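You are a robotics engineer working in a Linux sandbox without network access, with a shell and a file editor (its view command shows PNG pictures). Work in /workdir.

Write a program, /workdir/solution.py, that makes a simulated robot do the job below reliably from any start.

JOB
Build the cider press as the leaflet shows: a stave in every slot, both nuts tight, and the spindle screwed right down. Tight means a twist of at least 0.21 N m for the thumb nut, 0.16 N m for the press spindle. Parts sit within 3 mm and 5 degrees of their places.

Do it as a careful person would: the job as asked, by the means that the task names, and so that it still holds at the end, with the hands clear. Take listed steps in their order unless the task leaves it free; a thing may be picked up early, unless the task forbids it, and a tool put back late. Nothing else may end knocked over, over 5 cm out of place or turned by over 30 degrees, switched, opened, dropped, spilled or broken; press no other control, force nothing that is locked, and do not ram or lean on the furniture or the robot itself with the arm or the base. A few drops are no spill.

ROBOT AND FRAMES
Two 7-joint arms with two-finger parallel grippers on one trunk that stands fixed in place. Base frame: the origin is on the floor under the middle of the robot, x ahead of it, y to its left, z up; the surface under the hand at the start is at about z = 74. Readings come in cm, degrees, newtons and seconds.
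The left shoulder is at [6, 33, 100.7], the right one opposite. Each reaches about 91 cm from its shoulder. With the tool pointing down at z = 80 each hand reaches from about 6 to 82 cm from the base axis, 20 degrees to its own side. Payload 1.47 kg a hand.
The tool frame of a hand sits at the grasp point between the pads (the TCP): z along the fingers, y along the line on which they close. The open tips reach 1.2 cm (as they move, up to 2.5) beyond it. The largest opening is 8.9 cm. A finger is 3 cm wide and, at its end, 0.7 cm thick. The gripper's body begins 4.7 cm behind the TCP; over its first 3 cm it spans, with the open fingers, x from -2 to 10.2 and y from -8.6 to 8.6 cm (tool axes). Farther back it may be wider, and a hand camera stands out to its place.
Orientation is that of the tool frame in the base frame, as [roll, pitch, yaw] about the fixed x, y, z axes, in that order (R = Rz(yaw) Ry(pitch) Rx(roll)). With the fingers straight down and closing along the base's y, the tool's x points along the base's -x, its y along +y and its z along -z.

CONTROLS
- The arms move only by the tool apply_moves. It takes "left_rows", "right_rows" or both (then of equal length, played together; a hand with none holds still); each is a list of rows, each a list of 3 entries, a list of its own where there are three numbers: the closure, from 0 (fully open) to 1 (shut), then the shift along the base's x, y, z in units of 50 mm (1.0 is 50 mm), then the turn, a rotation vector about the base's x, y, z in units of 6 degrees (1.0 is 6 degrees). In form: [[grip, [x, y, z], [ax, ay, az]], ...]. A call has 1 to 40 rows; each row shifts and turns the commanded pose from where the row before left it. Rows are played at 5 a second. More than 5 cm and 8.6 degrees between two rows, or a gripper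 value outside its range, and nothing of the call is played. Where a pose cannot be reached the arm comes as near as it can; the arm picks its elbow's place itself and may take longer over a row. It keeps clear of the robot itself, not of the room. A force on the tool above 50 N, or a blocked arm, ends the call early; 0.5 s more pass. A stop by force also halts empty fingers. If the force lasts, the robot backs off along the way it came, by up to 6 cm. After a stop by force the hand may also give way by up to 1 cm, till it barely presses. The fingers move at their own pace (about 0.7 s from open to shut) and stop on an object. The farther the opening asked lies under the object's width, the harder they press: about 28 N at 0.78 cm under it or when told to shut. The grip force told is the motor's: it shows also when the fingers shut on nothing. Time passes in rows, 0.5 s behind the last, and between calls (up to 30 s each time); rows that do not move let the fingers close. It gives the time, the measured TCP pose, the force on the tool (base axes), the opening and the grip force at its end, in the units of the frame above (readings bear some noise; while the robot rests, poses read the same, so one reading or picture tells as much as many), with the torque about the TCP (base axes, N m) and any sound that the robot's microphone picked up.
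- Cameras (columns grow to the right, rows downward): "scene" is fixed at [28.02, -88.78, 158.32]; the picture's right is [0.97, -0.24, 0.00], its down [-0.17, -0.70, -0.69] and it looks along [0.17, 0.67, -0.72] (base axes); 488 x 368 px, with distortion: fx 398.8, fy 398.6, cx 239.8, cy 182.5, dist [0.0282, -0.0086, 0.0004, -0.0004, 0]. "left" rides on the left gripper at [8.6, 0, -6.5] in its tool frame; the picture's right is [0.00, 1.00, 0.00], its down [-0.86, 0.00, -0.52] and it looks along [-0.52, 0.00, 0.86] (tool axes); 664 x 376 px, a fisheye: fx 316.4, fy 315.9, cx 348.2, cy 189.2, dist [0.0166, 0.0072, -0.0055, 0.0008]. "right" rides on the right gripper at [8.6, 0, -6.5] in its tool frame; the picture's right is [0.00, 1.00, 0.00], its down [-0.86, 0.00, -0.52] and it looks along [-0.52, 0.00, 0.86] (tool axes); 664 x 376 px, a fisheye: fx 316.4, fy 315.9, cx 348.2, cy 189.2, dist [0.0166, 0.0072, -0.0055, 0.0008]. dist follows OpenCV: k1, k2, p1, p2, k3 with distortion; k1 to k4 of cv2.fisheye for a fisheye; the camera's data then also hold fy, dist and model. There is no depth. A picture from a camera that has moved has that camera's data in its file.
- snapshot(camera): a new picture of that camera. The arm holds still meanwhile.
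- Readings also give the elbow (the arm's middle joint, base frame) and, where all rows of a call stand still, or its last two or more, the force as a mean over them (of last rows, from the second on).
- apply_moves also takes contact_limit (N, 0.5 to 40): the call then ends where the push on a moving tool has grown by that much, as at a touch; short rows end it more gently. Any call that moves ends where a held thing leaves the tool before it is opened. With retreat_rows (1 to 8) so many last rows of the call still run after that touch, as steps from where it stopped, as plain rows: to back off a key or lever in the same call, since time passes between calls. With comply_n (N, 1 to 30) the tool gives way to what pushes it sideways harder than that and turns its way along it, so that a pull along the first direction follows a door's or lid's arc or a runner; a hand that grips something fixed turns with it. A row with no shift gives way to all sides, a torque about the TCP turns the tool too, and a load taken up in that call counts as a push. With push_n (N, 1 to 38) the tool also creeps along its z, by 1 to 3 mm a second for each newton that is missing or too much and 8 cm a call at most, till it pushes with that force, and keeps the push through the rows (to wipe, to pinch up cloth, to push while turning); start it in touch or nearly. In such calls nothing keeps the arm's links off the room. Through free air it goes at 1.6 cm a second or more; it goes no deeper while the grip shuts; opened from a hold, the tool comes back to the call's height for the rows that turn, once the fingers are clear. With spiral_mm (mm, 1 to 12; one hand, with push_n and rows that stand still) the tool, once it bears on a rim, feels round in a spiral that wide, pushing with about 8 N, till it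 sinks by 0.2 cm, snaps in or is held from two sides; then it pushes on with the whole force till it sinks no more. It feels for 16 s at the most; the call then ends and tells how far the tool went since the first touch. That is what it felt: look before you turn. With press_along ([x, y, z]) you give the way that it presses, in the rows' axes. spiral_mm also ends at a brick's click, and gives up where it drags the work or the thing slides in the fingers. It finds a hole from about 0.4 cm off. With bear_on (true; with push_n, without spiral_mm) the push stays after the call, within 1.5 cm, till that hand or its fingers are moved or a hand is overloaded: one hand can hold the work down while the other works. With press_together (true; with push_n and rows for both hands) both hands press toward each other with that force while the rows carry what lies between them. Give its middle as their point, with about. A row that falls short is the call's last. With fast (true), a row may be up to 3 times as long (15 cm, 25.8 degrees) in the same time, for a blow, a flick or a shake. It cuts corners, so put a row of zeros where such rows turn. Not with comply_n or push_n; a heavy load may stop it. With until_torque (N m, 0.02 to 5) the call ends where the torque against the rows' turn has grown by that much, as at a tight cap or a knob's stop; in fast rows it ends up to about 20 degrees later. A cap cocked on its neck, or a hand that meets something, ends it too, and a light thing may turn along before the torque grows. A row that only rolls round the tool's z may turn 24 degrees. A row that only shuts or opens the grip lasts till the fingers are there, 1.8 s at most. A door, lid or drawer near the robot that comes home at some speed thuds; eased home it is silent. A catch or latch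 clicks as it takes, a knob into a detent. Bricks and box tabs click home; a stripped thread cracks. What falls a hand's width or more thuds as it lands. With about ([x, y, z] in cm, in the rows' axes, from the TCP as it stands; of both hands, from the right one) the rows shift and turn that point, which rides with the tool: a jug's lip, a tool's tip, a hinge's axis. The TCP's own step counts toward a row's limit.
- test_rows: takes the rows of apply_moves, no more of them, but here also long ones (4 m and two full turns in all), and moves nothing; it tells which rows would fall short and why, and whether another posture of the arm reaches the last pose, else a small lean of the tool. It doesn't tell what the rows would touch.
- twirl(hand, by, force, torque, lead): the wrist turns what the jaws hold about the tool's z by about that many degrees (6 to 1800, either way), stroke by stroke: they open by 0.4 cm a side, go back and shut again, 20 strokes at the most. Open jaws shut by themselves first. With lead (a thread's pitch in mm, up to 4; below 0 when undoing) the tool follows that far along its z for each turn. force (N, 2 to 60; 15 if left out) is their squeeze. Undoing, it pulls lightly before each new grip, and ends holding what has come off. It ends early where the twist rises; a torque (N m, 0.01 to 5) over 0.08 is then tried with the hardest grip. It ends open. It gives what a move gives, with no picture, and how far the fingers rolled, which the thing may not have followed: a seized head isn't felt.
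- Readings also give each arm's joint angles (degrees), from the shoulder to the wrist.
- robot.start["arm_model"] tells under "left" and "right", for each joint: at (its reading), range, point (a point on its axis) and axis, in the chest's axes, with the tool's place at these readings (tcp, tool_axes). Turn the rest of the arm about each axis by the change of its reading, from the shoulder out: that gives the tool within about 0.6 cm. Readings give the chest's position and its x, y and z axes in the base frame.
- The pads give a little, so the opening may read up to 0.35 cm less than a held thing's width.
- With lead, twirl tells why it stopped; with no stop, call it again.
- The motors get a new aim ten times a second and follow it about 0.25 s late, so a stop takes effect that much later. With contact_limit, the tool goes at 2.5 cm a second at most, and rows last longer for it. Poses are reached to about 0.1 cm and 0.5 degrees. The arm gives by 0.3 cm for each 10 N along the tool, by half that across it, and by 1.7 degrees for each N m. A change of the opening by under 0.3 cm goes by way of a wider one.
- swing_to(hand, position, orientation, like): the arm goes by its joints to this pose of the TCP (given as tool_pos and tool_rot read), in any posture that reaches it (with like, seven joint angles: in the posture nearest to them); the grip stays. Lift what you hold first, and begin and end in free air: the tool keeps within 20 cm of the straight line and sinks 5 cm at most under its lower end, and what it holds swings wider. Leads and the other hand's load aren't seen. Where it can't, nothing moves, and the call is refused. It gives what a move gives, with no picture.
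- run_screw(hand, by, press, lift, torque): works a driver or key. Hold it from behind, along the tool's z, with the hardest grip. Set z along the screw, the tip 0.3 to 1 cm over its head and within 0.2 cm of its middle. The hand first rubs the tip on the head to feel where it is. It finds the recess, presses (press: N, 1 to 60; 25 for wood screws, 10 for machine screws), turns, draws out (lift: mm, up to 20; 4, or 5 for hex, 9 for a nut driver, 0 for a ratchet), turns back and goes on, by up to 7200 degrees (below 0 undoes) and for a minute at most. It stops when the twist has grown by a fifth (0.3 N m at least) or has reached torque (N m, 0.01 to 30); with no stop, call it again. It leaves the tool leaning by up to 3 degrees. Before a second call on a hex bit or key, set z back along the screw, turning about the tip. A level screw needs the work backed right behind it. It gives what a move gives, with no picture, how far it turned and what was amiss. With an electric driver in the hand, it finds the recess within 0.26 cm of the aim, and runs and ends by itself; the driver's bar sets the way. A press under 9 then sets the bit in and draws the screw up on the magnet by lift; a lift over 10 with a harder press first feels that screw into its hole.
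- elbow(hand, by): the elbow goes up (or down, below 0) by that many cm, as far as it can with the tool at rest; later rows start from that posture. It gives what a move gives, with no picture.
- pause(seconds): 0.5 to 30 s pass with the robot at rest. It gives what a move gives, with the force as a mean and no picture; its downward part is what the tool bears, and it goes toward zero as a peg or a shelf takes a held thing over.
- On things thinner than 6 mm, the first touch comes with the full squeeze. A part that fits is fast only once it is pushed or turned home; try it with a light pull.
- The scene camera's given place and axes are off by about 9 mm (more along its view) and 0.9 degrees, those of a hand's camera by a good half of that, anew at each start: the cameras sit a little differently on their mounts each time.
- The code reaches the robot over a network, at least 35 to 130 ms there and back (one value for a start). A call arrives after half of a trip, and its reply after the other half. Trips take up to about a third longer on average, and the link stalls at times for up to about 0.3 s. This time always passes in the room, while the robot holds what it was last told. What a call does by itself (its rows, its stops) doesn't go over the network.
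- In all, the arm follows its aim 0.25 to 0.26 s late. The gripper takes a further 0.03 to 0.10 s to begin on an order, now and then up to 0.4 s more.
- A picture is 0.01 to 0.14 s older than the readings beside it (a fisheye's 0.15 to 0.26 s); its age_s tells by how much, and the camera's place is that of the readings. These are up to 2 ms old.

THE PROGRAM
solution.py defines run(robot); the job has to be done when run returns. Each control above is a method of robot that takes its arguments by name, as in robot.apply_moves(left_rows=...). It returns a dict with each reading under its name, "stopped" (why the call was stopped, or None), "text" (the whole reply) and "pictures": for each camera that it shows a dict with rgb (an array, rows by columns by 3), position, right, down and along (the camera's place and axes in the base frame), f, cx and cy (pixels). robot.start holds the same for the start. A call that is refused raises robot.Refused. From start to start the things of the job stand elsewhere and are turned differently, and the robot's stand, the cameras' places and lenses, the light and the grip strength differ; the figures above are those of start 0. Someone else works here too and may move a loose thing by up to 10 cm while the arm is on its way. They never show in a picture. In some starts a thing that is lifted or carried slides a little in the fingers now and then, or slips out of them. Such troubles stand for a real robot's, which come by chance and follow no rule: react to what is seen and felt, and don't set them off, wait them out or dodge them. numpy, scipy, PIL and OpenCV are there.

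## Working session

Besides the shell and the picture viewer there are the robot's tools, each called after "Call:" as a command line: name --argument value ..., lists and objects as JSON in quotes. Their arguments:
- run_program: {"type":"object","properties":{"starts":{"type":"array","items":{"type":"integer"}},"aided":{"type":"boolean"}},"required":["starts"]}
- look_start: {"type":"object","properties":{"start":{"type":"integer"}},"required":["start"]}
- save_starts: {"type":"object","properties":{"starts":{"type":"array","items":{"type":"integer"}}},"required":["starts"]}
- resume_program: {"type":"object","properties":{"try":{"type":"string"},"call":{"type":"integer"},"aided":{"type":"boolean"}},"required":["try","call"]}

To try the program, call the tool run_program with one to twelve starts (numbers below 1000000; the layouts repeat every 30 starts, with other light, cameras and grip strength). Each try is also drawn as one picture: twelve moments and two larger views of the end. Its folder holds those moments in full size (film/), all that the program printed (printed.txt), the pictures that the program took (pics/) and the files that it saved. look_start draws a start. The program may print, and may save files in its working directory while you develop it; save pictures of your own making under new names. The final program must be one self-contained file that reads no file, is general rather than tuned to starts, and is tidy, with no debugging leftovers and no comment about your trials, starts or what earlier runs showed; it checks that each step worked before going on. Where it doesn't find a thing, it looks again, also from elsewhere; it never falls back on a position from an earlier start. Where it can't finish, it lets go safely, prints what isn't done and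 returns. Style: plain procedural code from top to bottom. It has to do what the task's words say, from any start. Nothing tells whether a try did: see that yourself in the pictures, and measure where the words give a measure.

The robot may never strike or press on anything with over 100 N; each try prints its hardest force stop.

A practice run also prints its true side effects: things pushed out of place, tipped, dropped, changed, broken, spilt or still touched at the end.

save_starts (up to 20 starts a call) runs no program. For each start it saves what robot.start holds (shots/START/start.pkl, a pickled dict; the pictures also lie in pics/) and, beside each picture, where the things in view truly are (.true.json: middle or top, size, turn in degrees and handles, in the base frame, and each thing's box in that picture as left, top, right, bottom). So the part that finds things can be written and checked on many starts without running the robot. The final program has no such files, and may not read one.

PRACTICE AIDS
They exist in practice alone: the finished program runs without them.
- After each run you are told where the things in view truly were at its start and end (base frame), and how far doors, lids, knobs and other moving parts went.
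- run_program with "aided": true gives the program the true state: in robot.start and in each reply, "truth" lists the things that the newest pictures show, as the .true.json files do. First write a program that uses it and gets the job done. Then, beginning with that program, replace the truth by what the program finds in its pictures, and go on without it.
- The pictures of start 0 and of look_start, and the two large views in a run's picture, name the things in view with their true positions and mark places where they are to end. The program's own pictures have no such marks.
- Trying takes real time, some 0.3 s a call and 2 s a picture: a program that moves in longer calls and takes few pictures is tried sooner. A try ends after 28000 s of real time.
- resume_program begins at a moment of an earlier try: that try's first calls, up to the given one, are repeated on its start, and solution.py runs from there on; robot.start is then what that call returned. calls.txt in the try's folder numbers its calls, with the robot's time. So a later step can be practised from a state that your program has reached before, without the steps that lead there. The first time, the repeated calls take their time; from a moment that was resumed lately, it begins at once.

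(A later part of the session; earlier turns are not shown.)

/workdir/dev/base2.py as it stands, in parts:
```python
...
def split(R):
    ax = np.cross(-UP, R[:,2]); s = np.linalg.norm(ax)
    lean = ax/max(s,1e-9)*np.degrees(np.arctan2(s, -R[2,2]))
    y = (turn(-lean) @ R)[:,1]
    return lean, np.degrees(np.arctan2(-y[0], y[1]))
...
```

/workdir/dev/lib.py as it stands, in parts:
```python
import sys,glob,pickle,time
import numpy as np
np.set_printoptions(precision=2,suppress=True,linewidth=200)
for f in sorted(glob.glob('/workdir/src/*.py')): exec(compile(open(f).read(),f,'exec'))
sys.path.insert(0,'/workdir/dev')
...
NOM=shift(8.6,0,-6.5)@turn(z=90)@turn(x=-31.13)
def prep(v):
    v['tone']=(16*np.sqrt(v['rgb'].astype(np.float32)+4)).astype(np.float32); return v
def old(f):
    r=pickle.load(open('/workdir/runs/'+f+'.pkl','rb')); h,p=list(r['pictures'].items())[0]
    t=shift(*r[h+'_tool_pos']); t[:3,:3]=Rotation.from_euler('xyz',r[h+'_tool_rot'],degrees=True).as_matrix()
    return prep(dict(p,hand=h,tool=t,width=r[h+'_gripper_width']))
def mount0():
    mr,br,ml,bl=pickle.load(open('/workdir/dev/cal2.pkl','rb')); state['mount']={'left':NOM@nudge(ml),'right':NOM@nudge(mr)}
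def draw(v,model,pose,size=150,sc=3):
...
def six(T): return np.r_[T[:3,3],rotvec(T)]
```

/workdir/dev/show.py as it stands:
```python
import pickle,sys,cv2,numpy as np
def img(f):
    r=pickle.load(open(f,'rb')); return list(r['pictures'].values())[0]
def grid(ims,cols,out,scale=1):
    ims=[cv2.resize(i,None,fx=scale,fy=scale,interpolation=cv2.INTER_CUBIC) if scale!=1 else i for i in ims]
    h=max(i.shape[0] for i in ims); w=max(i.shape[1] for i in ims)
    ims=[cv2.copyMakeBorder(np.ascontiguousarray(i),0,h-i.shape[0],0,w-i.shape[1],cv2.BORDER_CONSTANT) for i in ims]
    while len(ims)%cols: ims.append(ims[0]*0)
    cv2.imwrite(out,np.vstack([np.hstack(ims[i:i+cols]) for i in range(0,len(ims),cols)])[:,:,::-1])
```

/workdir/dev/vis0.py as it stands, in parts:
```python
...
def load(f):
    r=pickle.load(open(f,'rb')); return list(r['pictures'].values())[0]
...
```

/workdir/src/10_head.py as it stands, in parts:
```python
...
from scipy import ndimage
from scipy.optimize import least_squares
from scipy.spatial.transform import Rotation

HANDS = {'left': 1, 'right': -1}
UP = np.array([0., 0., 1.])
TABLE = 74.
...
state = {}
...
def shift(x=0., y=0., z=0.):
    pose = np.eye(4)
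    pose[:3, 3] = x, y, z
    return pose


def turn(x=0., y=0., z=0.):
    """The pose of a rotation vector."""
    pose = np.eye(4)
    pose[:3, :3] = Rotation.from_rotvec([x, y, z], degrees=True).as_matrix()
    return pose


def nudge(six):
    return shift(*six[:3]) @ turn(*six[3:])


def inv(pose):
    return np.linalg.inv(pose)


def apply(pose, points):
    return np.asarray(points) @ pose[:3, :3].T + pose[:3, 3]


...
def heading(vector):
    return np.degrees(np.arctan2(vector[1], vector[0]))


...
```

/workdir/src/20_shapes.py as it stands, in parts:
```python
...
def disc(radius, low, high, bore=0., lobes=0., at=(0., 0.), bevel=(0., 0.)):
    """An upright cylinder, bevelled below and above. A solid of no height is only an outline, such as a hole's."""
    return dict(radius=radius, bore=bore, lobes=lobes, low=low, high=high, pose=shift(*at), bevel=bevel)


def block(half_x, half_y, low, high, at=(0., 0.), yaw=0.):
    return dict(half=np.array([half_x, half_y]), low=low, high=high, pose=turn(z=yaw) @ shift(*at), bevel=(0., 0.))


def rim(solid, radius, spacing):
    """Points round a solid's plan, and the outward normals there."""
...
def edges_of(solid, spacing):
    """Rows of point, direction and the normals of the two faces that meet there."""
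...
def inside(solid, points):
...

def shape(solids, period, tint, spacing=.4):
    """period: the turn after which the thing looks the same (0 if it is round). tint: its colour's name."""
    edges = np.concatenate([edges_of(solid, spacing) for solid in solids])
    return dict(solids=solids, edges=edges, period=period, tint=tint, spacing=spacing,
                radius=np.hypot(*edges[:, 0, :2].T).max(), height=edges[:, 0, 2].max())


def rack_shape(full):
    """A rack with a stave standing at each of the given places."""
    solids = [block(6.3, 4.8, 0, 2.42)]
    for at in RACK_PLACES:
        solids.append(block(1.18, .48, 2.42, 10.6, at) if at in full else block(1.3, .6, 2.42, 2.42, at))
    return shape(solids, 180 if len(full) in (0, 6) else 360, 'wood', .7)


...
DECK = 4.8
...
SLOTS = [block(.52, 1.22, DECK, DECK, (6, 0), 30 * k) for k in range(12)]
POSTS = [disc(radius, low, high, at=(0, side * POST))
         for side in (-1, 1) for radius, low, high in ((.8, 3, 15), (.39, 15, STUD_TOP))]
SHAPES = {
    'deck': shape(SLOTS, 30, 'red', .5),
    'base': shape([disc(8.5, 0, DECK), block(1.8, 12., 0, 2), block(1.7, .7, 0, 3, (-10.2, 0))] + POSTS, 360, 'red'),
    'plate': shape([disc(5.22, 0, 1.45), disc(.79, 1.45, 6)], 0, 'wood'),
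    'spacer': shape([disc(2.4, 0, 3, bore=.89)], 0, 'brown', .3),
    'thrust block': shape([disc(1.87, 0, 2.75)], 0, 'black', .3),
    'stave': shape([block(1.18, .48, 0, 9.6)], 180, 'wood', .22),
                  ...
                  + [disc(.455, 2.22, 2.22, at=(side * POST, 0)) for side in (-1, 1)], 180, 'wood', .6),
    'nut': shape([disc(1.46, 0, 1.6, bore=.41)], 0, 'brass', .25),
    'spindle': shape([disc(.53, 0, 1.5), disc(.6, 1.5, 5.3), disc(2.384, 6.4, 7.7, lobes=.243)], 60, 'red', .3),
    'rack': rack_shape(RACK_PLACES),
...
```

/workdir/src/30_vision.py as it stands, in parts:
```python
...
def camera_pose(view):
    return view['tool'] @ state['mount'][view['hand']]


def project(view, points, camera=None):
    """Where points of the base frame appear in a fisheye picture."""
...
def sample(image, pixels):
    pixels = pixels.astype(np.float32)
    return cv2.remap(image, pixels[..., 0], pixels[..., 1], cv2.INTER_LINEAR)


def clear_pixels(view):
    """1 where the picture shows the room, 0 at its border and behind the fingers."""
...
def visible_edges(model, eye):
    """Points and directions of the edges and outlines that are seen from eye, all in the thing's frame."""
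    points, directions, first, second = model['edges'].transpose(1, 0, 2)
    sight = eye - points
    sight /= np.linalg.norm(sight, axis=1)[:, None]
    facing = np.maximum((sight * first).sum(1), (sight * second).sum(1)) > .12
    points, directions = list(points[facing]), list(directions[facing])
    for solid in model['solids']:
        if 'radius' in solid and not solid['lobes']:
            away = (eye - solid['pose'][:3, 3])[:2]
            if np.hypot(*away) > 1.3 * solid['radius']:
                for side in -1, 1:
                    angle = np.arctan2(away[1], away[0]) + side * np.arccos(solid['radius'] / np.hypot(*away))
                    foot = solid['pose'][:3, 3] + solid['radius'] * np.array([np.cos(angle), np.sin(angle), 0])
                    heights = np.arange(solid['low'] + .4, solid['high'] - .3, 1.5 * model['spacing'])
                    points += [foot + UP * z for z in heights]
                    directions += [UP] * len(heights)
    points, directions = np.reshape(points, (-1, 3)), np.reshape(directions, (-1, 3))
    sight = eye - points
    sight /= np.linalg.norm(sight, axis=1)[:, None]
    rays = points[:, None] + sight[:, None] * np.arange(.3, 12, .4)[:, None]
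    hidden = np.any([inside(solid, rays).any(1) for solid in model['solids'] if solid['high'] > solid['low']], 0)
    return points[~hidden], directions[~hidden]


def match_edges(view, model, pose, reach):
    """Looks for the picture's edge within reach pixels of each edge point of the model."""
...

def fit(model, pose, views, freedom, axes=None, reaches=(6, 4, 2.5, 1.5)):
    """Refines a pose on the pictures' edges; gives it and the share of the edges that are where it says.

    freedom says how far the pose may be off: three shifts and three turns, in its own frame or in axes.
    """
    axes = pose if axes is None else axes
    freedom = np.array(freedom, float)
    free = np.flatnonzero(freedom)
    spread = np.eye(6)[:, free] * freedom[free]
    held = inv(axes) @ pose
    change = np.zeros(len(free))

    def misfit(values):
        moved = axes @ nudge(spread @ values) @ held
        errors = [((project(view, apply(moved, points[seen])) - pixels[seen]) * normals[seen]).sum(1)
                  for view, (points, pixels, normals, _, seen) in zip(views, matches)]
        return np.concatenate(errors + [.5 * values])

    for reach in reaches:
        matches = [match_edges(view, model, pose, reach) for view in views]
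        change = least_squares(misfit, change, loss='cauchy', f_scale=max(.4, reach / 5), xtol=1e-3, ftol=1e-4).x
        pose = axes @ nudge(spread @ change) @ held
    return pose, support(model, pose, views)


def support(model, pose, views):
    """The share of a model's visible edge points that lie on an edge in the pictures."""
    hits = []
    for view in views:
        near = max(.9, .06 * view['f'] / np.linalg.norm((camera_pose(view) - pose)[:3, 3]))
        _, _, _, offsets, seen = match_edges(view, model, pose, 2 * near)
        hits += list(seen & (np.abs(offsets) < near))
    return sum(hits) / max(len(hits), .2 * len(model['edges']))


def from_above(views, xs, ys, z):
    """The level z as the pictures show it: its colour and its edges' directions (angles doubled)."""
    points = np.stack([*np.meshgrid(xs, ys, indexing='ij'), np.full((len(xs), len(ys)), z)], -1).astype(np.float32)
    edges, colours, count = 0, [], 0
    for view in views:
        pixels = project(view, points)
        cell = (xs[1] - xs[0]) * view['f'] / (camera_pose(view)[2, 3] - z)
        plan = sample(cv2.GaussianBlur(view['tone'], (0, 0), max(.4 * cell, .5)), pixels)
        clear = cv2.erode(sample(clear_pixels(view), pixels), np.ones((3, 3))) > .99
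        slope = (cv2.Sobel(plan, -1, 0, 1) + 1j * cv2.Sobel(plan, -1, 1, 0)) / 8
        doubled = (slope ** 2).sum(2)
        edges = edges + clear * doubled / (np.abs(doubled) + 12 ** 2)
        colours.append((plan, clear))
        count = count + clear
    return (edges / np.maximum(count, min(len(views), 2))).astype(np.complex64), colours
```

View /workdir/view/a.png

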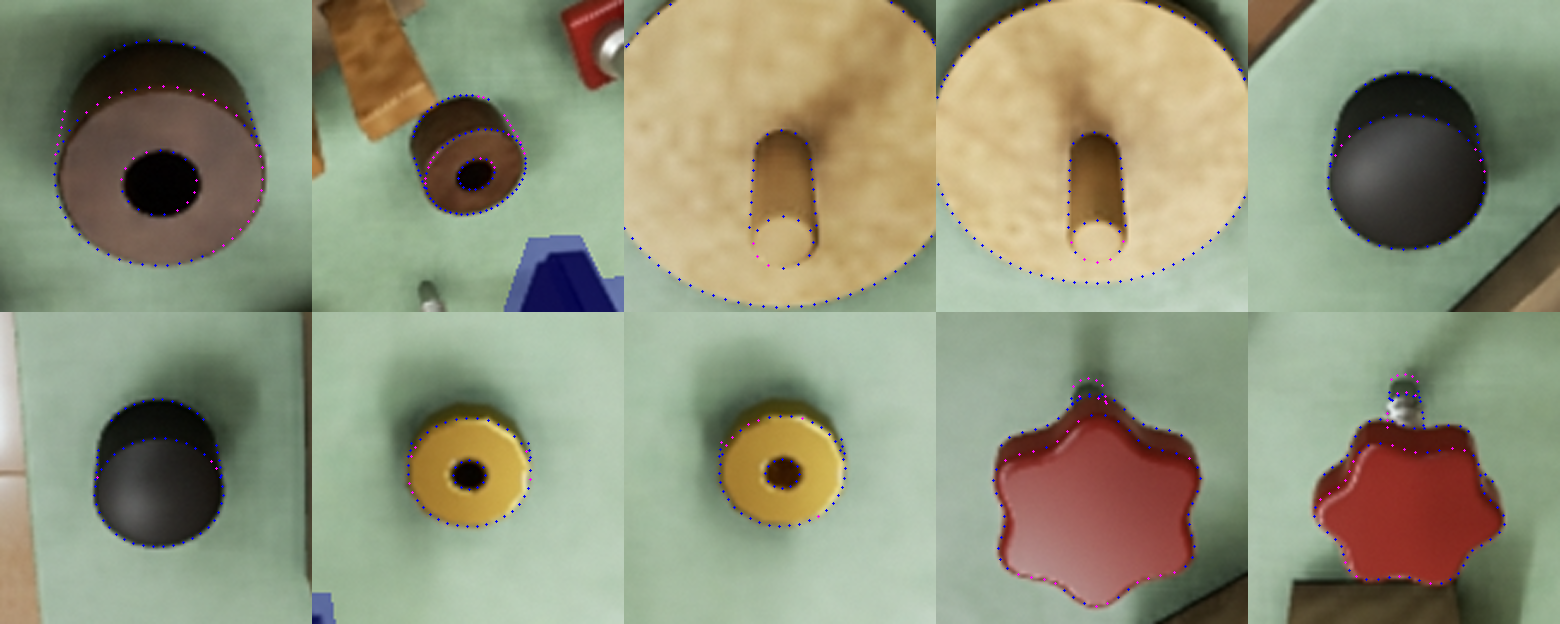

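```bash
cd /workdir; python3 - <<'E'
s=open('src/20_shapes.py').read()
s=s.replace("[disc(5.22, 0, 1.45), disc(.79, 1.45, 6)]","[disc(5.21, 0, 1.43, bevel=(.18, 0)), disc(.78, 1.43, 6.1, bevel=(0, .07))]")
s=s.replace("disc(2.4, 0, 3, bore=.89)","disc(2.41, 0, 3.02, bore=.86, bevel=(.08, .04))")
s=s.replace("disc(1.87, 0, 2.75)","disc(1.86, 0, 2.71, bevel=(.06, .02))")
s=s.replace("disc(1.46, 0, 1.6, bore=.41)","disc(1.48, 0, 1.6, bore=.39, bevel=(.17, .03))")
s=s.replace("[disc(.53, 0, 1.5), disc(.6, 1.5, 5.3), disc(2.384, 6.4, 7.7, lobes=.243)]","[disc(.55, .2, 5.3), disc(2.45, 6.37, 7.7, lobes=.24, bevel=(.06, .05))]")
open('src/20_shapes.py','w').write(s)
E
cat > /tmp/a.py <<'E'
exec(open('/workdir/dev/lib.py').read())
mount0(); out=[]
T=lambda x,y,z=74,a=0: shift(x,y,z)@turn(z=a)
for f in ['009_start0/plate_after','009_start0/spacer_hover','009_start0/thrust_hover','009_start0/spacer_held','009_start0/spacer_after','009_start0/st0_hover','008_start0/s0','008_start0/r0']:
  v=old(f); print(f,v['age_s'],six(v['tool']))
  for k,p in [('spacer',T(56.7,-28.28)),('rack',T(44.15,-33.97,74,-83)),('deck',T(53.5,-10)),('spindle',T(65.18,-33.22,74,-5.4)),('holder',T(63.91,-46.02))]:
    m=SHAPES[k]; q,s=fit(m,p,[v],[1,1,0,0,0,5 if m['period'] else 0])
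    if s>.5: print('    ',k,six(q)-six(p),round(s,2))
E
python3 /tmp/a.py
```

```text
009_start0/plate_after 0.193 [ 53.53 -10.13  92.7    0.47 179.9   -0.  ]
     spacer [-0.06 -0.07  0.    0.    0.    0.  ] 0.76
     rack [-0.05  0.04  0.    0.    0.   -0.19] 0.81Traceback (most recent call last):
  File "/tmp/a.py", line 7, in <module>
    m=SHAPES[k]; q,s=fit(m,p,[v],[1,1,0,0,0,5 if m['period'] else 0])
                     ~~~^^^^^^^^^^^^^^^^^^^^^^^^^^^^^^^^^^^^^^^^^^^^^
  File "/workdir/src/30_vision.py", line 103, in fit
    matches = [match_edges(view, model, pose, reach) for view in views]
               ~~~~~~~~~~~^^^^^^^^^^^^^^^^^^^^^^^^^^
  File "/workdir/src/30_vision.py", line 67, in match_edges
    shown = sample(clear_pixels(view), np.r_[pixels, [[0, 0]]][None])[0, :-1] > .99
                                       ~~~~~^^^^^^^^^^^^^^^^^^
    res = self.concatenate(tuple(objs), axis=axis)
ValueError: all the input arrays must have same number of dimensions, but the array at index 0 has 3 dimension(s) and the array at index 1 has 2 dimension(s)
```

```bash
cd /workdir; python3 - <<'E'
s=open('src/30_vision.py').read()
s=s.replace('''    hidden = np.any([inside(solid, rays).any(1) for solid in model['solids'] if solid['high'] > solid['low']], 0)
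''','''    hidden = np.zeros(len(points), bool)
    for solid in model['solids']:
        if solid['high'] > solid['low']:
            hidden |= inside(solid, rays).any(1)
''')
open('src/30_vision.py','w').write(s)
E
python3 /tmp/a.py
```

```text
009_start0/plate_after 0.193 [ 53.53 -10.13  92.7    0.47 179.9   -0.  ]
     spacer [-0.06 -0.07  0.    0.    0.    0.  ] 0.76
     rack [-0.05  0.04  0.    0.    0.   -0.19] 0.81
     deck [ 0.05  0.02  0.    0.    0.   -0.19] 0.7
     spindle [-0.02 -0.16  0.    0.    0.    0.49] 0.57
     holder [-0.   -0.12  0.    0.    0.   -0.16] 1.0
009_start0/spacer_hover 0.196 [  56.62  -28.21   84.89 -177.17   30.76   -0.21]
     spacer [-0.1  -0.08  0.    0.    0.    0.  ] 0.79
     rack [-0.1   0.03  0.    0.    0.   -0.04] 0.85
     deck [-0.02  0.07  0.    0.    0.   -0.11] 0.57
     spindle [-0.11 -0.08  0.    0.    0.    0.09] 0.99
     holder [-0.05 -0.09  0.    0.    0.   -0.33] 0.71
009_start0/thrust_hover 0.21 [  34.79  -35.65   85.25  -68.69 -166.25    0.44]
     rack [ 0.07  0.    0.    0.    0.   -0.1 ] 0.74
     spindle [ 0.02 -0.1   0.    0.    0.   -0.  ] 0.52
009_start0/spacer_held 0.207 [ 56.85 -28.28 101.93 177.1  -31.71  -0.18]
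     rack [-0.01  0.08  0.    0.    0.   -0.37] 0.77
     deck [ 0.04  0.06  0.    0.    0.   -0.18] 0.67
     spindle [-0.08 -0.05  0.    0.    0.    0.03] 1.0
     holder [-0.01 -0.02  0.    0.    0.   -0.59] 1.0
009_start0/spacer_after 0.192 [  53.41  -10.12   91.37   -0.   -180.      0.16]
     rack [-0.08  0.07  0.    0.    0.   -0.23] 0.7
     deck [ 0.02  0.02  0.    0.    0.   -0.23] 0.73
     holder [-0.08 -0.05  0.    0.    0.   -0.32] 0.99
009_start0/st0_hover 0.186 [  40.87  -30.43   93.39 -119.02 -134.76    0.13]
     rack [0.04 0.01 0.   0.   0.   0.08] 0.75
     spindle [ 0.02 -0.06  0.    0.    0.    0.08] 0.93
     holder [ 0.02 -0.02  0.    0.    0.   -0.24] 1.0
008_start0/s0 0.194 [ 62.44 -30.62  91.39  46.58 173.84   0.15]
     spacer [0.01 0.   0.   0.   0.   0.  ] 0.94
     rack [-0.04  0.09  0.    0.    0.    0.11] 0.52
     spindle [0.03 0.   0.   0.   0.   0.21] 0.81
     holder [ 0.02  0.03  0.    0.    0.   -0.2 ] 0.96
008_start0/r0 0.198 [ 41.74 -32.57  96.21  46.43 173.88   0.15]
     spacer [-0.04 -0.13  0.    0.    0.    0.  ] 0.97
     rack [ 0.02  0.    0.    0.    0.   -0.16] 0.77
     deck [ 0.17 -0.03  0.    0.    0.   -0.27] 1.0
     spindle [ 0.01 -0.1   0.    0.    0.   -0.24] 0.9
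     holder [ 0.   -0.09  0.    0.    0.   -0.22] 0.99
```

```bash
cd /workdir; cat > /tmp/a.py <<'E'
exec(open('/workdir/dev/lib.py').read())
mount0()
T=lambda x,y,z=74,a=0: shift(x,y,z)@turn(z=a)
fs=['007_start0/r%d'%i for i in range(9)]+['008_start0/'+n for n in 'r0 r1 r2 s0 s1 s2 p0 p1 p2 t0 t1 t2'.split()]+['009_start0/'+n for n in 'plate_hover plate_held plate_over plate_after spacer_hover spacer_held spacer_after thrust_hover thrust_held thrust_after st0_hover'.split()]
vs=[old(f) for f in fs]
things=[('deck',T(53.5,-10)),('spacer',T(56.7,-28.28)),('rack',T(44.15,-33.97,74,-83)),('spindle',T(65.18,-33.22,74,-5.4)),('holder',T(63.91,-46.02)),('plate',T(49.91,-54.01)),('thrust block',T(34.81,-35.82))]
obs=[]
for i,v in enumerate(vs):
    for j,(k,p) in enumerate(things):
        m=SHAPES[k]; q,s=fit(m,p,[v],[.3,.3,0,0,0,1 if m['period'] else 0],reaches=(3,2))
        if s>.7 and np.linalg.norm((q-p)[:3,3])<.3:
            P,px,n,o,ok=match_edges(v,m,q,1.5); obs.append((i,j,P[ok],px[ok],n[ok]))
print(len(obs))
def pic(v):
    M=np.eye(4); R=np.array([v['right'],v['down'],v['along']]).T; u,_,w=np.linalg.svd(R); M[:3,:3]=u@w; M[:3,3]=v['position']; return M
for mode in('tool','pic','tool+f'):
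    base=[pic(v) if mode=='pic' else v['tool']@NOM for v in vs]
    def res(x,per=False):
        Ps=[p@nudge([*x[6+4*j:9+4*j],0,0,x[9+4*j]]) for j,(k,p) in enumerate(things)]; M=nudge(x[:6]); o=[]
        for i,j,P,px,n in obs:
            v=vs[i] if mode!='tool+f' else dict(vs[i],f=vs[i]['f']+x[-4],fy=vs[i]['fy']+x[-3],cx=vs[i]['cx']+x[-2],cy=vs[i]['cy']+x[-1])
            o.append(((project(v,apply(Ps[j],P),base[i]@M)-px)*n).sum(1))
        return o if per else np.concatenate(o+[x*.01])
    s=least_squares(res,np.zeros(6+4*len(things)+4),loss='cauchy',f_scale=.4,xtol=1e-4)
    print(mode,round(s.cost,1),np.median(abs(s.fun)).round(3),s.x[:6],s.x[-4:]); print(np.array([six(p@nudge([*s.x[6+4*j:9+4*j],0,0,s.x[9+4*j]])) for j,(k,p) in enumerate(things)])[:,[0,1,2,5]].T)
    if mode=='tool': x=s.x; r=res(x,True)
    if mode=='tool':
      for i,f in enumerate(fs):
        ob=[o for o in obs if o[0]==i]
        Ps=[p@nudge([*x[6+4*j:9+4*j],0,0,x[9+4*j]]) for j,(k,p) in enumerate(things)]
        if not ob: continue
        g=lambda y: np.concatenate([((project(vs[i],apply(Ps[j],P),shift(*y[:2])@base[i]@nudge(x[:6]))-px)*n).sum(1) for _,j,P,px,n in ob])
        print(f[-12:],least_squares(g,[0,0],loss='cauchy',f_scale=.4).x,len(ob),end=' | ')
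      print()
print(pickle.load(open('/workdir/dev/cal2.pkl','rb'))[0])
E
time python3 /tmp/a.py
```

```text
112
tool 634.0 0.302 [-0.38 -0.19 -0.49 -0.01 -0.22  0.3 ] [0. 0. 0. 0.]
[[ 53.51  56.65  44.17  65.16  63.97  49.89  34.78]
 [-10.   -28.33 -33.96 -33.22 -46.01 -53.99 -35.79]
 [ 74.03  73.99  73.96  74.01  73.98  73.95  73.96]
 [ -0.01  -5.22 -82.96  -5.21   0.01   0.16   0.2 ]]
07_start0/r0 [-0.03  0.  ] 7 | 07_start0/r1 [-0.01  0.  ] 5 | 07_start0/r2 [0.02 0.03] 6 | 07_start0/r3 [ 0.01 -0.01] 6 | 07_start0/r4 [0.   0.06] 5 | 07_start0/r5 [-0.02 -0.  ] 1 | 07_start0/r6 [-0.   -0.02] 2 | 07_start0/r7 [-0.02 -0.02] 7 | 07_start0/r8 [-0.02 -0.03] 4 | 08_start0/r0 [-0.    0.03] 7 | 08_start0/r1 [-0.01 -0.03] 5 | 08_start0/r2 [0.02 0.01] 4 | 08_start0/s0 [-0.01 -0.01] 4 | 08_start0/s1 [-0.   -0.01] 5 | 08_start0/s2 [ 0.02 -0.04] 4 | 08_start0/p0 [-0.02  0.02] 2 | 08_start0/p1 [0.02 0.01] 2 | 08_start0/p2 [-0.01  0.01] 2 | 08_start0/t0 [ 0.   -0.01] 4 | 08_start0/t1 [0.03 0.01] 4 | 08_start0/t2 [ 0.01 -0.01] 2 | /plate_hover [-0.01 -0.  ] 2 | 0/plate_held [ 0.02 -0.05] 1 | 0/plate_over [-0.02  0.1 ] 1 | /plate_after [-0.01  0.03] 3 | spacer_hover [0.05 0.01] 3 | /spacer_held [ 0.02 -0.01] 3 | spacer_after [0.02 0.  ] 2 | thrust_hover [-0.02 -0.  ] 2 | /thrust_held [0.01 0.02] 2 | thrust_after [0.02 0.03] 2 | t0/st0_hover [-0.02 -0.02] 3 | 
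pic 638.5 0.313 [-0.37 -0.15 -0.54 -0.07 -0.22  0.25] [0. 0. 0. 0.]
[[ 53.53  56.7   44.2   65.2   64.02  49.92  34.82]
 [ -9.92 -28.24 -33.88 -33.14 -45.93 -53.94 -35.74]
 [ 74.15  74.08  74.06  74.1   74.05  74.01  74.02]
 [  0.    -5.48 -82.96  -5.21  -0.03   0.22   0.28]]
tool+f 630.9 0.304 [-0.39 -0.18 -0.48 -0.02 -0.42  0.3 ] [-0.09 -0.16 -1.23  0.06]
[[ 53.51  56.65  44.16  65.16  63.98  49.88  34.78]
 [-10.   -28.33 -33.96 -33.23 -46.01 -53.99 -35.8 ]
 [ 74.03  73.98  73.95  74.01  73.98  73.95  73.96]
 [ -0.02  -5.29 -82.96  -5.18   0.03   0.15   0.18]]
[-0.29 -0.14 -0.49  0.04 -0.39  0.44]
real	1m23.090s
user	1m34.424s
sys	0m0.888s
```

```bash
cd /workdir
python3 - <<'E'
s=open('src/30_vision.py').read()
a=s.index('def fit('); b=s.index('def support(')
s=s[:a]+'''def pixel_rates(view, points, normals, axes):
    """How fast points move along their normals in the picture as they shift along and turn about axes."""
    moved = project(view, points + .01 * axes[:3, :3].T[:, None]) - project(view, points)
    rates = 100 * (moved * normals).sum(2).T
    return np.c_[rates, np.radians(np.cross(apply(inv(axes), points), rates))]


def adjust(things, views, freedoms, reaches=(6, 4, 2.5, 1.5, 1.5), axes=None, mounts=False, guesses=None):
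    """Moves the things, and with mounts the cameras on their hands, till their edges meet the pictures'.

    A freedom says how far a thing may be off: three shifts and three turns, in its own frame or in axes.
    guesses gives, view by view, where the first thing seems to be.
    """
    scale = np.concatenate([*freedoms, np.tile([.5, .5, .5, .5, .5, .5], 2) * mounts])
    slots = {hand: 6 * (len(things) + k) for k, hand in enumerate(HANDS)}
    total = np.zeros(len(scale))
    for reach in reaches:
        rows, gaps = [], []
        for k, thing in enumerate(things):
            for number, view in enumerate(views):
                start = guesses[number] if guesses and reach == reaches[0] else thing['pose']
                points, pixels, normals, _, seen = match_edges(view, thing['model'], start, reach)
                points, pixels, normals = apply(thing['pose'], points[seen]), pixels[seen], normals[seen]
                row = np.zeros((len(points), len(scale)))
                row[:, 6 * k:6 * k + 6] = pixel_rates(view, points, normals, thing['pose'] if axes is None else axes)
                if mounts:
                    row[:, slots[view['hand']]:][:, :6] = -pixel_rates(view, points, normals, camera_pose(view))
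                rows.append(row * scale)
                gaps.append(((pixels - project(view, points)) * normals).sum(1))
        rows, gaps, step = np.concatenate(rows), np.concatenate(gaps), np.zeros(len(scale))
        for width in np.geomspace(2 * reach, max(.4, reach / 5), 8):
            weighted = rows.T / (1 + ((gaps - rows @ step) / width) ** 2)
            step = np.linalg.solve(weighted @ rows + np.eye(len(scale)), weighted @ gaps - total)
        total += step
        for k, thing in enumerate(things):
            frame = thing['pose'] if axes is None else axes
            thing['pose'] = frame @ nudge((step * scale)[6 * k:]) @ inv(frame) @ thing['pose']
        for hand, slot in slots.items():
            state['mount'][hand] = state['mount'][hand] @ nudge((step * scale)[slot:])


def fit(model, pose, views, freedom, **options):
    """Refines one pose; gives it and how well the pictures bear it out."""
    thing = dict(model=model, pose=pose)
    adjust([thing], views, [freedom], **options)
    return thing['pose'], support(model, thing['pose'], views)


'''+s[b:]
open('src/30_vision.py','w').write(s)
s=open('src/10_head.py').read()
s=s.replace("turn(*six[3:])","turn(*six[3:6])").replace("from scipy.optimize import least_squares\n","")
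open('src/10_head.py','w').write(s)
s=open('dev/lib.py').read()
s=s.replace("mr,br,ml,bl=pickle.load(open('/workdir/dev/cal2.pkl','rb'));","mr,br,ml,bl=pickle.load(open('/workdir/dev/cal2.pkl','rb')); mr=[-.38,-.19,-.49,-.01,-.22,.3];")
s=s.replace("import numpy as np\n","import numpy as np\nfrom scipy.optimize import least_squares\n")
open('dev/lib.py','w').write(s)
E
cat > /tmp/a.py <<'E'
exec(open('/workdir/dev/lib.py').read())
import json
state['mount']={'left':NOM,'right':NOM}
print(open(glob.glob('/workdir/shots/3/pics/*left.true.json')[0]).read()[:600])
F={}
for s in range(30):
    r=pickle.load(open(f'/workdir/shots/{s}/start.pkl','rb'))
    for h in HANDS:
        t=shift(*r[h+'_tool_pos']); t[:3,:3]=Rotation.from_euler('xyz',r[h+'_tool_rot'],degrees=True).as_matrix()
        v=prep(dict(r['pictures'][h],hand=h,tool=t,width=8.9))
        g=np.stack([*np.meshgrid(np.arange(42,70.),np.arange(-40,40.)),np.full((80,28),74)],-1); px=project(v,g)
        tab=np.median(sample(v['rgb'],px)[sample(clear_pixels(v),px)>.99],0)
        f=lambda c: (lambda l:np.stack([l[...,0]-l[...,1],l[...,1]-l[...,2],l[...,1]],-1))(np.log((c+8.)/(tab+8)))
        tt=f(sample(v['rgb'],px)[sample(clear_pixels(v),px)>.99]); F.setdefault('table',[]).append(np.percentile(tt,25,0));F['table'].append(np.percentile(tt,60,0))
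        J=json.load(open(glob.glob(f'/workdir/shots/{s}/pics/*{h}.true.json')[0])); J=J if isinstance(J,list) else J.get('things',J)
        for o in J:
            n=o['name']; m=np.array(o['middle'])
            P={'pressing plate':(3.5,75.4),'spacer block':(1.6,77),'iron thrust block':(.5,77),'basket hoop':(6.4,76)}.get(n)
            if not P: continue
            a=np.arange(16)*np.pi/8; px=project(v,np.c_[m[0]+P[0]*np.cos(a),m[1]+P[0]*np.sin(a),0*a+P[1]])[None]
            ok=sample(clear_pixels(v),px)[0]>.99
            if ok.all(): F.setdefault(n,[]).append(np.median(f(sample(v['rgb'],px)[0]),0))
for k,l in F.items(): print(k,len(l),*np.percentile(l,[3,20,50,80,97],0).T)
E
python3 /tmp/a.py
```

```text
{"time_s": 0.0, "things": [{"name": "oak stave", "centre": [33.7, 12.9, 79.8], "size": [2.4, 1.0, 9.6], "yaw": -65.0, "tilt": 0, "foot_top_z": [75.0, 84.6], "box": [350, 41, 372, 65]}, {"name": "oak stave", "centre": [35.3, 9.3, 79.8], "size": [2.4, 1.0, 9.6], "yaw": -65.0, "tilt": 0, "foot_top_z": [75.0, 84.6], "box": [314, 54, 340, 81]}, {"name": "oak stave", "centre": [37.0, 5.7, 79.8], "size": [2.4, 1.0, 9.6], "yaw": -65.0, "tilt": 0, "foot_top_z": [75.0, 84.6], "box": [282, 66, 313, 96]}, {"name": "oak stave", "centre": [38.9, 15.4, 79.8], "size": [2.4, 1.0, 9.6], "yaw": -65.0, "tilt": 0,Traceback (most recent call last):
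  File "/tmp/a.py", line 17, in <module>
    n=o['name']; m=np.array(o['middle'])
                            ~^^^^^^^^^^
KeyError: 'middle'
```

```bash
cd /workdir; sed -i "s/o\['middle'\]/o['centre']/; /^print(open/d" /tmp/a.py; python3 /tmp/a.py
```

```text
table 120 [-0.2  -0.13 -0.05  0.05  0.12] [-0.11 -0.07 -0.04 -0.01  0.01] [-0.71 -0.61 -0.16  0.1   0.15]
spacer block 47 [-0.02  0.24  0.35  0.42  0.48] [-0.08  0.01  0.11  0.15  0.2 ] [-1.19 -0.98 -0.77 -0.6  -0.25]
iron thrust block 52 [-0.11 -0.03  0.04  0.1   0.16] [-0.21 -0.18 -0.13 -0.06 -0.01] [-1.42 -1.22 -1.02 -0.68 -0.09]
basket hoop 43 [0.02 0.63 1.   1.09 1.18] [-0.05 -0.02 -0.    0.03  0.06] [-1.22 -1.1  -0.98 -0.73 -0.19]
pressing plate 51 [0.08 0.11 0.19 0.24 0.28] [0.05 0.12 0.16 0.19 0.22] [-0.08  0.04  0.09  0.23  0.29]
```

```bash
cd /workdir; python3 - <<'E'
s=open('src/30_vision.py').read()
a=s.index('def from_above(')
s=s[:a]+'''def plane(xs, ys, z):
    return np.stack([*np.meshgrid(xs, ys, indexing='ij'), np.full((len(xs), len(ys)), z)], -1).astype(np.float32)


def table_tone(views):
    """The colour of the table top in these pictures: that of the greener half of it."""
    points = plane(np.arange(44., 76.), np.arange(-45., 45.), TABLE)
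    tones = np.concatenate([sample(view['tone'], project(view, points))[sample(clear_pixels(view),
                            project(view, points)) > .99] for view in views])
    green = tones[:, 1] / tones[:, 0]
    return np.median(tones[green > np.median(green)], 0)


def has_tint(tones, hand, tint):
    """Which pixels have the named colour, judged against the table's in the same camera."""
    red, green, blue = np.moveaxis(2 * np.log(np.maximum(tones, 1) / state['table tone'][hand]), -1, 0)
    looks = np.stack([red - green, green - blue, green], -1)
    return ((looks > TINTS[tint][0]) & (looks < TINTS[tint][1])).all(-1)


def from_above(views, xs, ys, z, tint):
    """The level z as the pictures show it: its edges, with their angles doubled, and where it has the tint."""
    points = plane(xs, ys, z)
    edges = colour = count = 0
    for view in views:
        pixels = project(view, points)
        cell = (xs[1] - xs[0]) * view['f'] / max(camera_pose(view)[2, 3] - z, 5.)
        plan = sample(cv2.GaussianBlur(view['tone'], (0, 0), max(.4 * cell, .5)), pixels)
        clear = cv2.erode(sample(clear_pixels(view), pixels), np.ones((3, 3))) > .99
        doubled = ((cv2.Sobel(plan, -1, 0, 1) + 1j * cv2.Sobel(plan, -1, 1, 0)) ** 2).sum(2) / 64
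        edges = edges + clear * doubled / (np.abs(doubled) + 10 ** 2)
        colour = colour + clear * has_tint(plan, view['hand'], tint)
        count = count + clear
    count = np.maximum(count, min(len(views), 2))
    return (edges / count).astype(np.complex64), (colour / count).astype(np.float32)


def candidates(model, views, centre, half, rest, yaws, count=5):
    """The likeliest places and turns of a thing that lies as rest says, within half of centre, best first."""
    step = np.clip(model['radius'] / 28, .2, .6)
    margin = int((model['radius'] + model['height']) / step) + 3
    xs, ys = [c + step * np.arange(-int(h / step) - margin, int(h / step) + margin + 1) for c, h in zip(centre, half)]
    points, directions = visible_edges(model, (inv(rest) @ [0, 0, 500, 1])[:3])
    points, directions = apply(rest, points), directions @ rest[:3, :3].T
    level = np.abs(directions[:, 2]) < .3
    points, directions = points[level], directions[level]
    faces = np.concatenate([apply(rest, face) for face in model['faces']])
    keep = np.linspace(0, len(points) - 1, min(len(points), 110)).astype(int)
    points, directions = points[keep], directions[keep]
    fields = {z: from_above(views, xs, ys, z, model['tint']) for z in set(np.round(np.r_[points, faces][:, 2] * 2.5) / 2.5)}

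    def looked_up(point, layer):
        i, j = np.round(point[:2] / step).astype(int) + margin
        return fields[np.round(point[2] * 2.5) / 2.5][layer][i:i + len(xs) - 2 * margin, j:j + len(ys) - 2 * margin]

    scores = []
    for yaw in yaws:
        normals = np.exp(-2j * np.radians(heading(directions.T) + yaw + 90)).astype(np.complex64)
        edges = sum((looked_up(point, 0) * normal).real for point, normal in zip(apply(turn(z=yaw), points), normals))
        colour = sum(looked_up(point, 1) for point in apply(turn(z=yaw), faces)) / len(faces)
        scores.append(edges / len(points) * (.1 + colour))
    best, turned = np.max(scores, 0), np.argmax(scores, 0)
    peaks = np.argwhere(best == ndimage.maximum_filter(best, int(2.5 / step)))
    peaks = sorted(peaks.tolist(), key=lambda cell: -best[tuple(cell)])[:count]
    return [(best[i, j], shift(xs[i + margin], ys[j + margin]) @ turn(z=yaws[turned[i, j]]) @ rest) for i, j in peaks]
'''
open('src/30_vision.py','w').write(s)
s=open('src/20_shapes.py').read()
a=s.index('def shape('); b=s.index('def rack_shape')
s=s[:a]+'''def shape(solids, period, tint, spacing=.4, bulk=()):
    """period: the turn after which the thing looks the same (0 if it is round); bulk: solids with no clear edges."""
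    edges = np.concatenate([edges_of(solid, spacing) for solid in solids])
    solids = [*solids, *bulk]
    faces = []
    for solid in solids:
        if solid['high'] > solid['low']:
            radius = (solid.get('radius', 0) + solid.get('bore', 0)) / 1.2
            ring = rim(solid, radius, 4 * spacing)[0] * .6
            faces.append(apply(solid['pose'], ring + UP * solid['high']))
    return dict(solids=solids, edges=edges, faces=faces, period=period, tint=tint, spacing=spacing,
                radius=np.hypot(*edges[:, 0, :2].T).max(), height=edges[:, 0, 2].max())


'''+s[b:]
s=s.replace("""    'deck': shape(SLOTS, 30, 'red', .5),
    'base': shape([disc(8.5, 0, DECK), block(1.8, 12., 0, 2), block(1.7, .7, 0, 3, (-10.2, 0))] + POSTS, 360, 'red'),
""","""    'deck': shape(SLOTS, 30, 'red', .5, [disc(8.5, 0, DECK - .05)]),
    'base': shape(SLOTS + POSTS, 180, 'red', .5, [disc(8.5, 0, DECK - .05), block(1.8, 12., 0, 2)]),
""")
s=s.replace("SHAPES = {","""# Limits of log(red / green), log(green / blue) and log(green), each less the table's.
TINTS = {
    'table': ((-.12, -.12, -.9), (.1, .12, .4)),
    'red': ((.4, -.3, -3), (3, .4, .3)),
    'wood': ((.17, -.02, -1.5), (.9, .9, .5)),
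    'brown': ((.2, -.1, -2.5), (.9, .6, -.25)),
    'black': ((-.15, -.4, -4), (.35, .15, -.5)),
    'brass': ((.1, .25, -1.6), (.9, 3, .6)),
    'white': ((.05, -.25, -.5), (.35, .05, .7)),
}
SHAPES = {""")
open('src/20_shapes.py','w').write(s)
E
cat > /tmp/a.py <<'E'
exec(open('/workdir/dev/lib.py').read())
state['mount']={'left':NOM,'right':NOM}
V=[prep(v) for v in pickle.load(open('/workdir/runs/016_start20/survey.pkl','rb'))]
state['table tone']={h:table_tone([v for v in V if v['hand']==h]) for h in HANDS}; print(state['table tone'])
t=time.time(); D=SHAPES['deck']; rest=shift(z=74)
c=candidates(D,V,(58,0),(28,25),rest,np.arange(-15,15,3.)); print([(round(s,2),six(p)) for s,p in c],time.time()-t)
G=[];U=[]
for v in V:
    s,p=candidates(D,[v],c[0][1][:2,3],(2.5,2.5),rest,np.arange(-15,15,3.))[0]; q,su=fit(D,p,[v],[1,1,0,0,0,3],reaches=(3,2,1.5)); print(round(s,2),six(q),round(su,2))
    if su>.5: G.append(q);U.append(v)
b=dict(model=D,pose=c[0][1]); adjust([b],U,[[1,1,0,0,0,3]],mounts=True,guesses=G,reaches=(2.5,4,3,2,1.5)); print(six(b['pose']),support(D,b['pose'],U),[six(inv(NOM)@m) for m in state['mount'].values()],time.time()-t)
print([round(support(SHAPES['base'],b['pose']@turn(z=a),V),2) for a in range(0,180,30)])
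for k,m in SHAPES.items():
    if k in('deck','base','stave'): continue
    t=time.time(); yaws=np.arange(0,max(m['period'],1),np.degrees(np.clip(m['radius']/28,.2,.6)*1.6/m['radius']))
    c=candidates(m,V,(58,-5),(42,68),rest,yaws); print(k,round(time.time()-t,1))
    for s,p in c[:4]:
        q,su=fit(m,p,V,[1,1,0,0,0,3*(m['period']>0)],reaches=(4,2.5,1.5)); print('    ',round(s,2),six(q)[[0,1,5]],round(su,2))
ims=[]
for v in V[2],V[5]:
    im=v['rgb']//3
    for tn,col in dict(table=(0,120,0),white=(255,255,255),wood=(200,150,80),red=(255,0,0),brown=(120,40,120),black=(0,0,255),brass=(255,255,0)).items(): im[has_tint(v['tone'],v['hand'],tn)]=col
    ims+=[v['rgb'],im]
grid(ims,2,'/workdir/view/a.png')
E
time python3 /tmp/a.py
```

```text
{'left': array([222.28, 229.18, 213.27], dtype=float32), 'right': array([208.71, 216.04, 198.76], dtype=float32)}
[(np.float32(0.7), array([63.63, -5.63, 74.  ,  0.  ,  0.  ,  0.  ])), (np.float32(0.24), array([ 61.99,  -5.63,  74.  ,   0.  ,   0.  , -15.  ])), (np.float32(0.16), array([60.35, -6.34, 74.  ,  0.  ,  0.  ,  0.  ])), (np.float32(0.07), array([76.54, 11.73, 74.  ,  0.  ,  0.  , -9.  ])), (np.float32(0.07), array([76.3 , 13.38, 74.  ,  0.  ,  0.  ,  9.  ]))] 0.46953845024108887
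0.66 [63.95 -5.71 74.    0.    0.    0.4 ] 0.83
0.76 [63.63 -5.83 74.    0.    0.    0.25] 0.83
0.98 [63.52 -5.39 74.    0.    0.    0.21] 0.81
0.95 [63.76 -5.29 74.    0.    0.    0.28] 0.97
0.68 [63.56 -5.83 74.    0.    0.    0.11] 0.82
0.67 [63.79 -5.89 74.    0.    0.   -0.03] 0.63
0.57 [63.71 -5.6  74.    0.    0.    0.05] 0.62
1.01 [63.64 -5.62 74.    0.    0.   -0.06] 0.92
[63.59 -5.3  74.    0.    0.   -0.06] 0.8785286569717707 [array([ 0.22, -0.04,  0.41,  0.07, -0.23,  0.27]), array([-0.14, -0.04, -0.35, -0.2 , -0.2 ,  0.05])] 1.1483254432678223
[np.float64(0.81), np.float64(0.54), np.float64(0.56), np.float64(0.57), np.float64(0.59), np.float64(0.59)]
plate 2.3
     0.65 [ 79.21 -14.41   0.  ] 0.92
     0.19 [ 57.36 -31.01   0.  ] 0.33
     0.19 [ 73.72 -39.86   0.  ] 0.31
     0.18 [58.43 16.34  0.  ] 0.32
spacer 2.4
     0.71 [ 44.81 -27.69   0.  ] 0.86
     0.2 [ 90.51 -12.36   0.  ] 0.34
     0.18 [ 58.76 -28.36   0.  ] 0.34
     0.16 [55.58 14.46  0.  ] 0.31
thrust block 1.1
     0.78 [ 88.18 -46.33   0.  ] 0.78
     0.23 [ 16.16 -27.97   0.  ] 0.19
     0.18 [ 16.26 -24.93   0.  ] 0.18
     0.18 [16.24 28.82  0.  ] 0.08
hoop 0.7
     0.95 [76.81 13.5   0.  ] 0.89
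     0.34 [63.92 -6.45  0.  ] 0.27
     0.34 [63.66 -4.49  0.  ] 0.28
     0.05 [80.64 62.97  0.  ] 0.16
beam 1.9
     0.63 [46.8  19.17 97.75] 0.82
     0.42 [46.51 21.36 97.81] 0.58
     0.42 [47.17 16.52 97.69] 0.48
     0.31 [45.32 29.84 98.08] 0.45
nut 1.0
     0.77 [67.48 28.75  0.  ] 0.83
     0.76 [81.22 24.78  0.  ] 0.79
     0.25 [ 79.97 -14.68   0.  ] 0.41
     0.22 [46.91 19.42  0.  ] 0.45
spindle 3.1
     0.8 [ 77.79 -35.58   2.44] 0.78
     0.21 [88.49  4.29 41.92] 0.35
     0.18 [ 88.47 -10.45  33.93] 0.31
     0.14 [59.35 -4.03 48.98] 0.23Traceback (most recent call last):
  File "/tmp/a.py", line 16, in <module>
    c=candidates(m,V,(58,-5),(42,68),rest,yaws); print(k,round(time.time()-t,1))
  File "/workdir/src/30_vision.py", line 203, in candidates
    edges = sum((looked_up(point, 0) * normal).real for point, normal in zip(apply(turn(z=yaw), points), normals))
  File "/workdir/src/30_vision.py", line 203, in <genexpr>
    edges = sum((looked_up(point, 0) * normal).real for point, normal in zip(apply(turn(z=yaw), points), normals))
                 ~~~~~~~~~^^^^^^^^^^
  File "/workdir/src/30_vision.py", line 198, in looked_up
    return fields[np.round(point[2] * 2.5) / 2.5][layer][i:i + len(xs) - 2 * margin, j:j + len(ys) - 2 * margin]
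           ~~~~~~^^^^^^^^^^^^^^^^^^^^^^^^^^^^^^^^
KeyError: np.float64(84.4)

real	0m20.627s
user	0m20.322s
sys	0m1.156s
```

View /workdir/view/a.png

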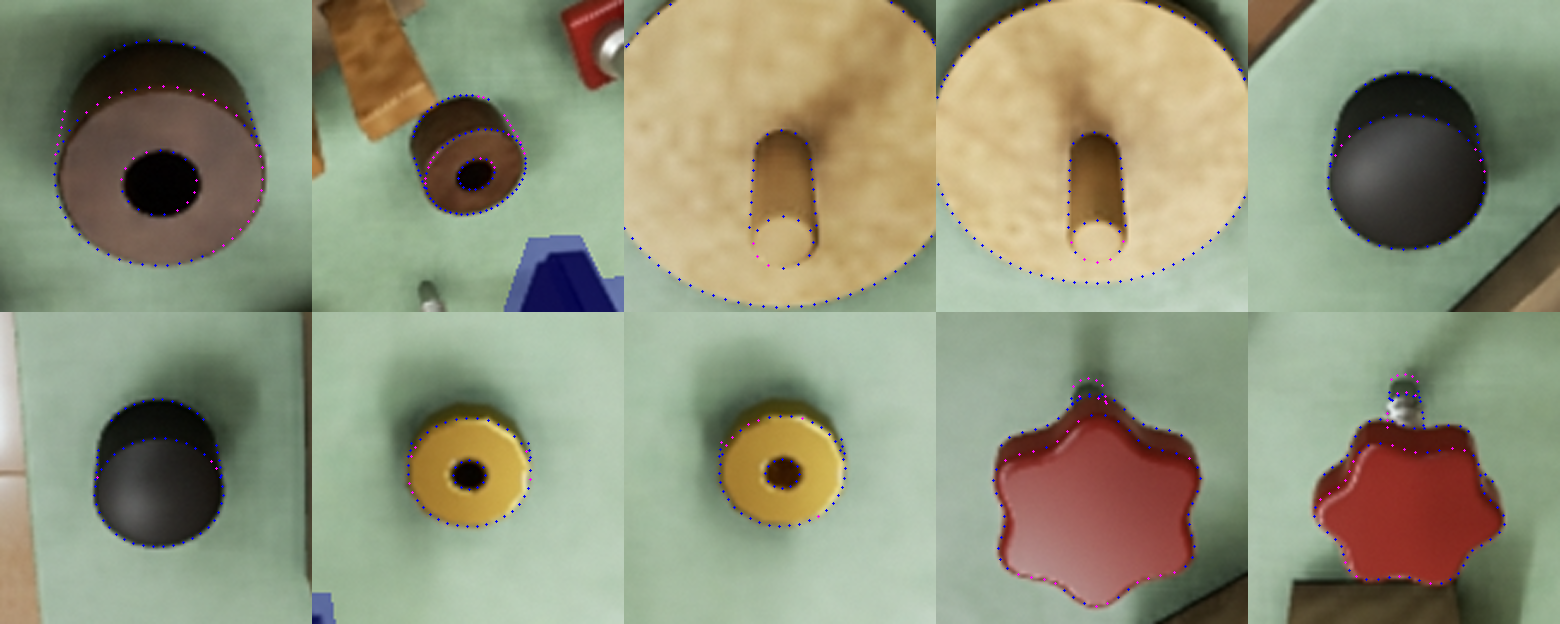

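```bash
cd /workdir; python3 - <<'E'
s=open('src/30_vision.py').read()
a=s.index('def candidates(')
s=s[:a]+'''def candidates(model, views, centre, half, rest, count=5):
    """The likeliest poses of a thing that lies as rest says, within half of centre, each with a score."""
    points, directions = visible_edges(model, (inv(rest) @ [0, 0, 500, 1])[:3])
    points, directions = apply(rest, points), directions @ rest[:3, :3].T
    level = np.flatnonzero(np.abs(directions[:, 2]) < .3)
    level = level[np.linspace(0, len(level) - 1, min(len(level), 110)).astype(int)]
    normals = np.exp(-2j * np.radians(heading(directions[level].T) + 90))
    points = np.r_[points[level], apply(rest, model['faces'])]
    radius = np.hypot(points[:, 0], points[:, 1]).max()
    step = np.clip(radius / 28, .2, .6)
    margin = int(radius / step) + 2
    xs, ys = [c + step * np.arange(-int(h / step) - margin, int(h / step) + margin + 1) for c, h in zip(centre, half)]
    heights = np.round(points[:, 2] / (2 * step)) * 2 * step
    fields = {z: from_above(views, xs, ys, points[heights == z, 2].mean(), model['tint']) for z in set(heights)}
    period = max(model['period'], 1) if rest[2, 2] > .95 else 360
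    yaws = np.arange(-period / 2, period / 2, np.degrees(1.6 * step / radius))
    scores = []
    for yaw in yaws:
        cells = np.round(apply(turn(z=yaw), points)[:, :2] / step).astype(int) + margin
        windows = [np.s_[i:i + len(xs) - 2 * margin, j:j + len(ys) - 2 * margin] for i, j in cells]
        turned = (normals * np.exp(-2j * np.radians(yaw))).astype(np.complex64)
        edges = sum((fields[z][0][window] * normal).real for z, window, normal in zip(heights, windows, turned))
        colour = sum(fields[z][1][window] for z, window in list(zip(heights, windows))[len(level):])
        scores.append(edges / len(level) * (.1 + colour / len(model['faces'])))
    best, turned = np.max(scores, 0), np.argmax(scores, 0)
    peaks = np.argwhere(best == ndimage.maximum_filter(best, int(2.5 / step)))
    peaks = sorted(peaks.tolist(), key=lambda cell: -best[tuple(cell)])[:count]
    return [(best[i, j], shift(xs[i + margin], ys[j + margin]) @ turn(z=yaws[turned[i, j]]) @ rest) for i, j in peaks]
'''
open('src/30_vision.py','w').write(s)
s=open('src/20_shapes.py').read()
s=s.replace("faces=faces,","faces=np.concatenate(faces),")
open('src/20_shapes.py','w').write(s)
E
sed -i 's/,rest,np.arange(-15,15,3.))/,rest)/; s/,rest,yaws)/,rest)/; s/if k in(.deck.,.base.,.stave.): continue/if k not in("rack","holder"): continue/' /tmp/a.py; python3 /tmp/a.py | tail -10
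cat > /tmp/b.py <<'E'
exec(open('/workdir/dev/lib.py').read())
mount0()
vs=[old('014_start0/side'),old('007_start0/r2'),old('007_start0/l3'),old('007_start0/r8')]
r=pickle.load(open('/workdir/shots/0/start.pkl','rb'))
grid([v['rgb'] for v in vs]+[r['pictures'][h]['rgb'] for h in HANDS],2,'/workdir/view/b.png')
E
python3 /tmp/b.py
```

```text
rack 4.6
     0.49 [57.07 18.15 86.81] 0.75
     0.45 [ 56.25 -32.69 -84.83] 0.78
     0.23 [ 55.88 -28.72 -84.79] 0.43
     0.22 [56.82 14.15 86.45] 0.46
holder 2.2
     0.66 [ 72.54 -39.16   7.22] 0.93
     0.32 [ 72.2  -36.48   6.43] 0.38
     0.23 [ 76.02 -70.89   4.81] 0.14
     0.21 [90.39 60.89  0.06] 0.21
```

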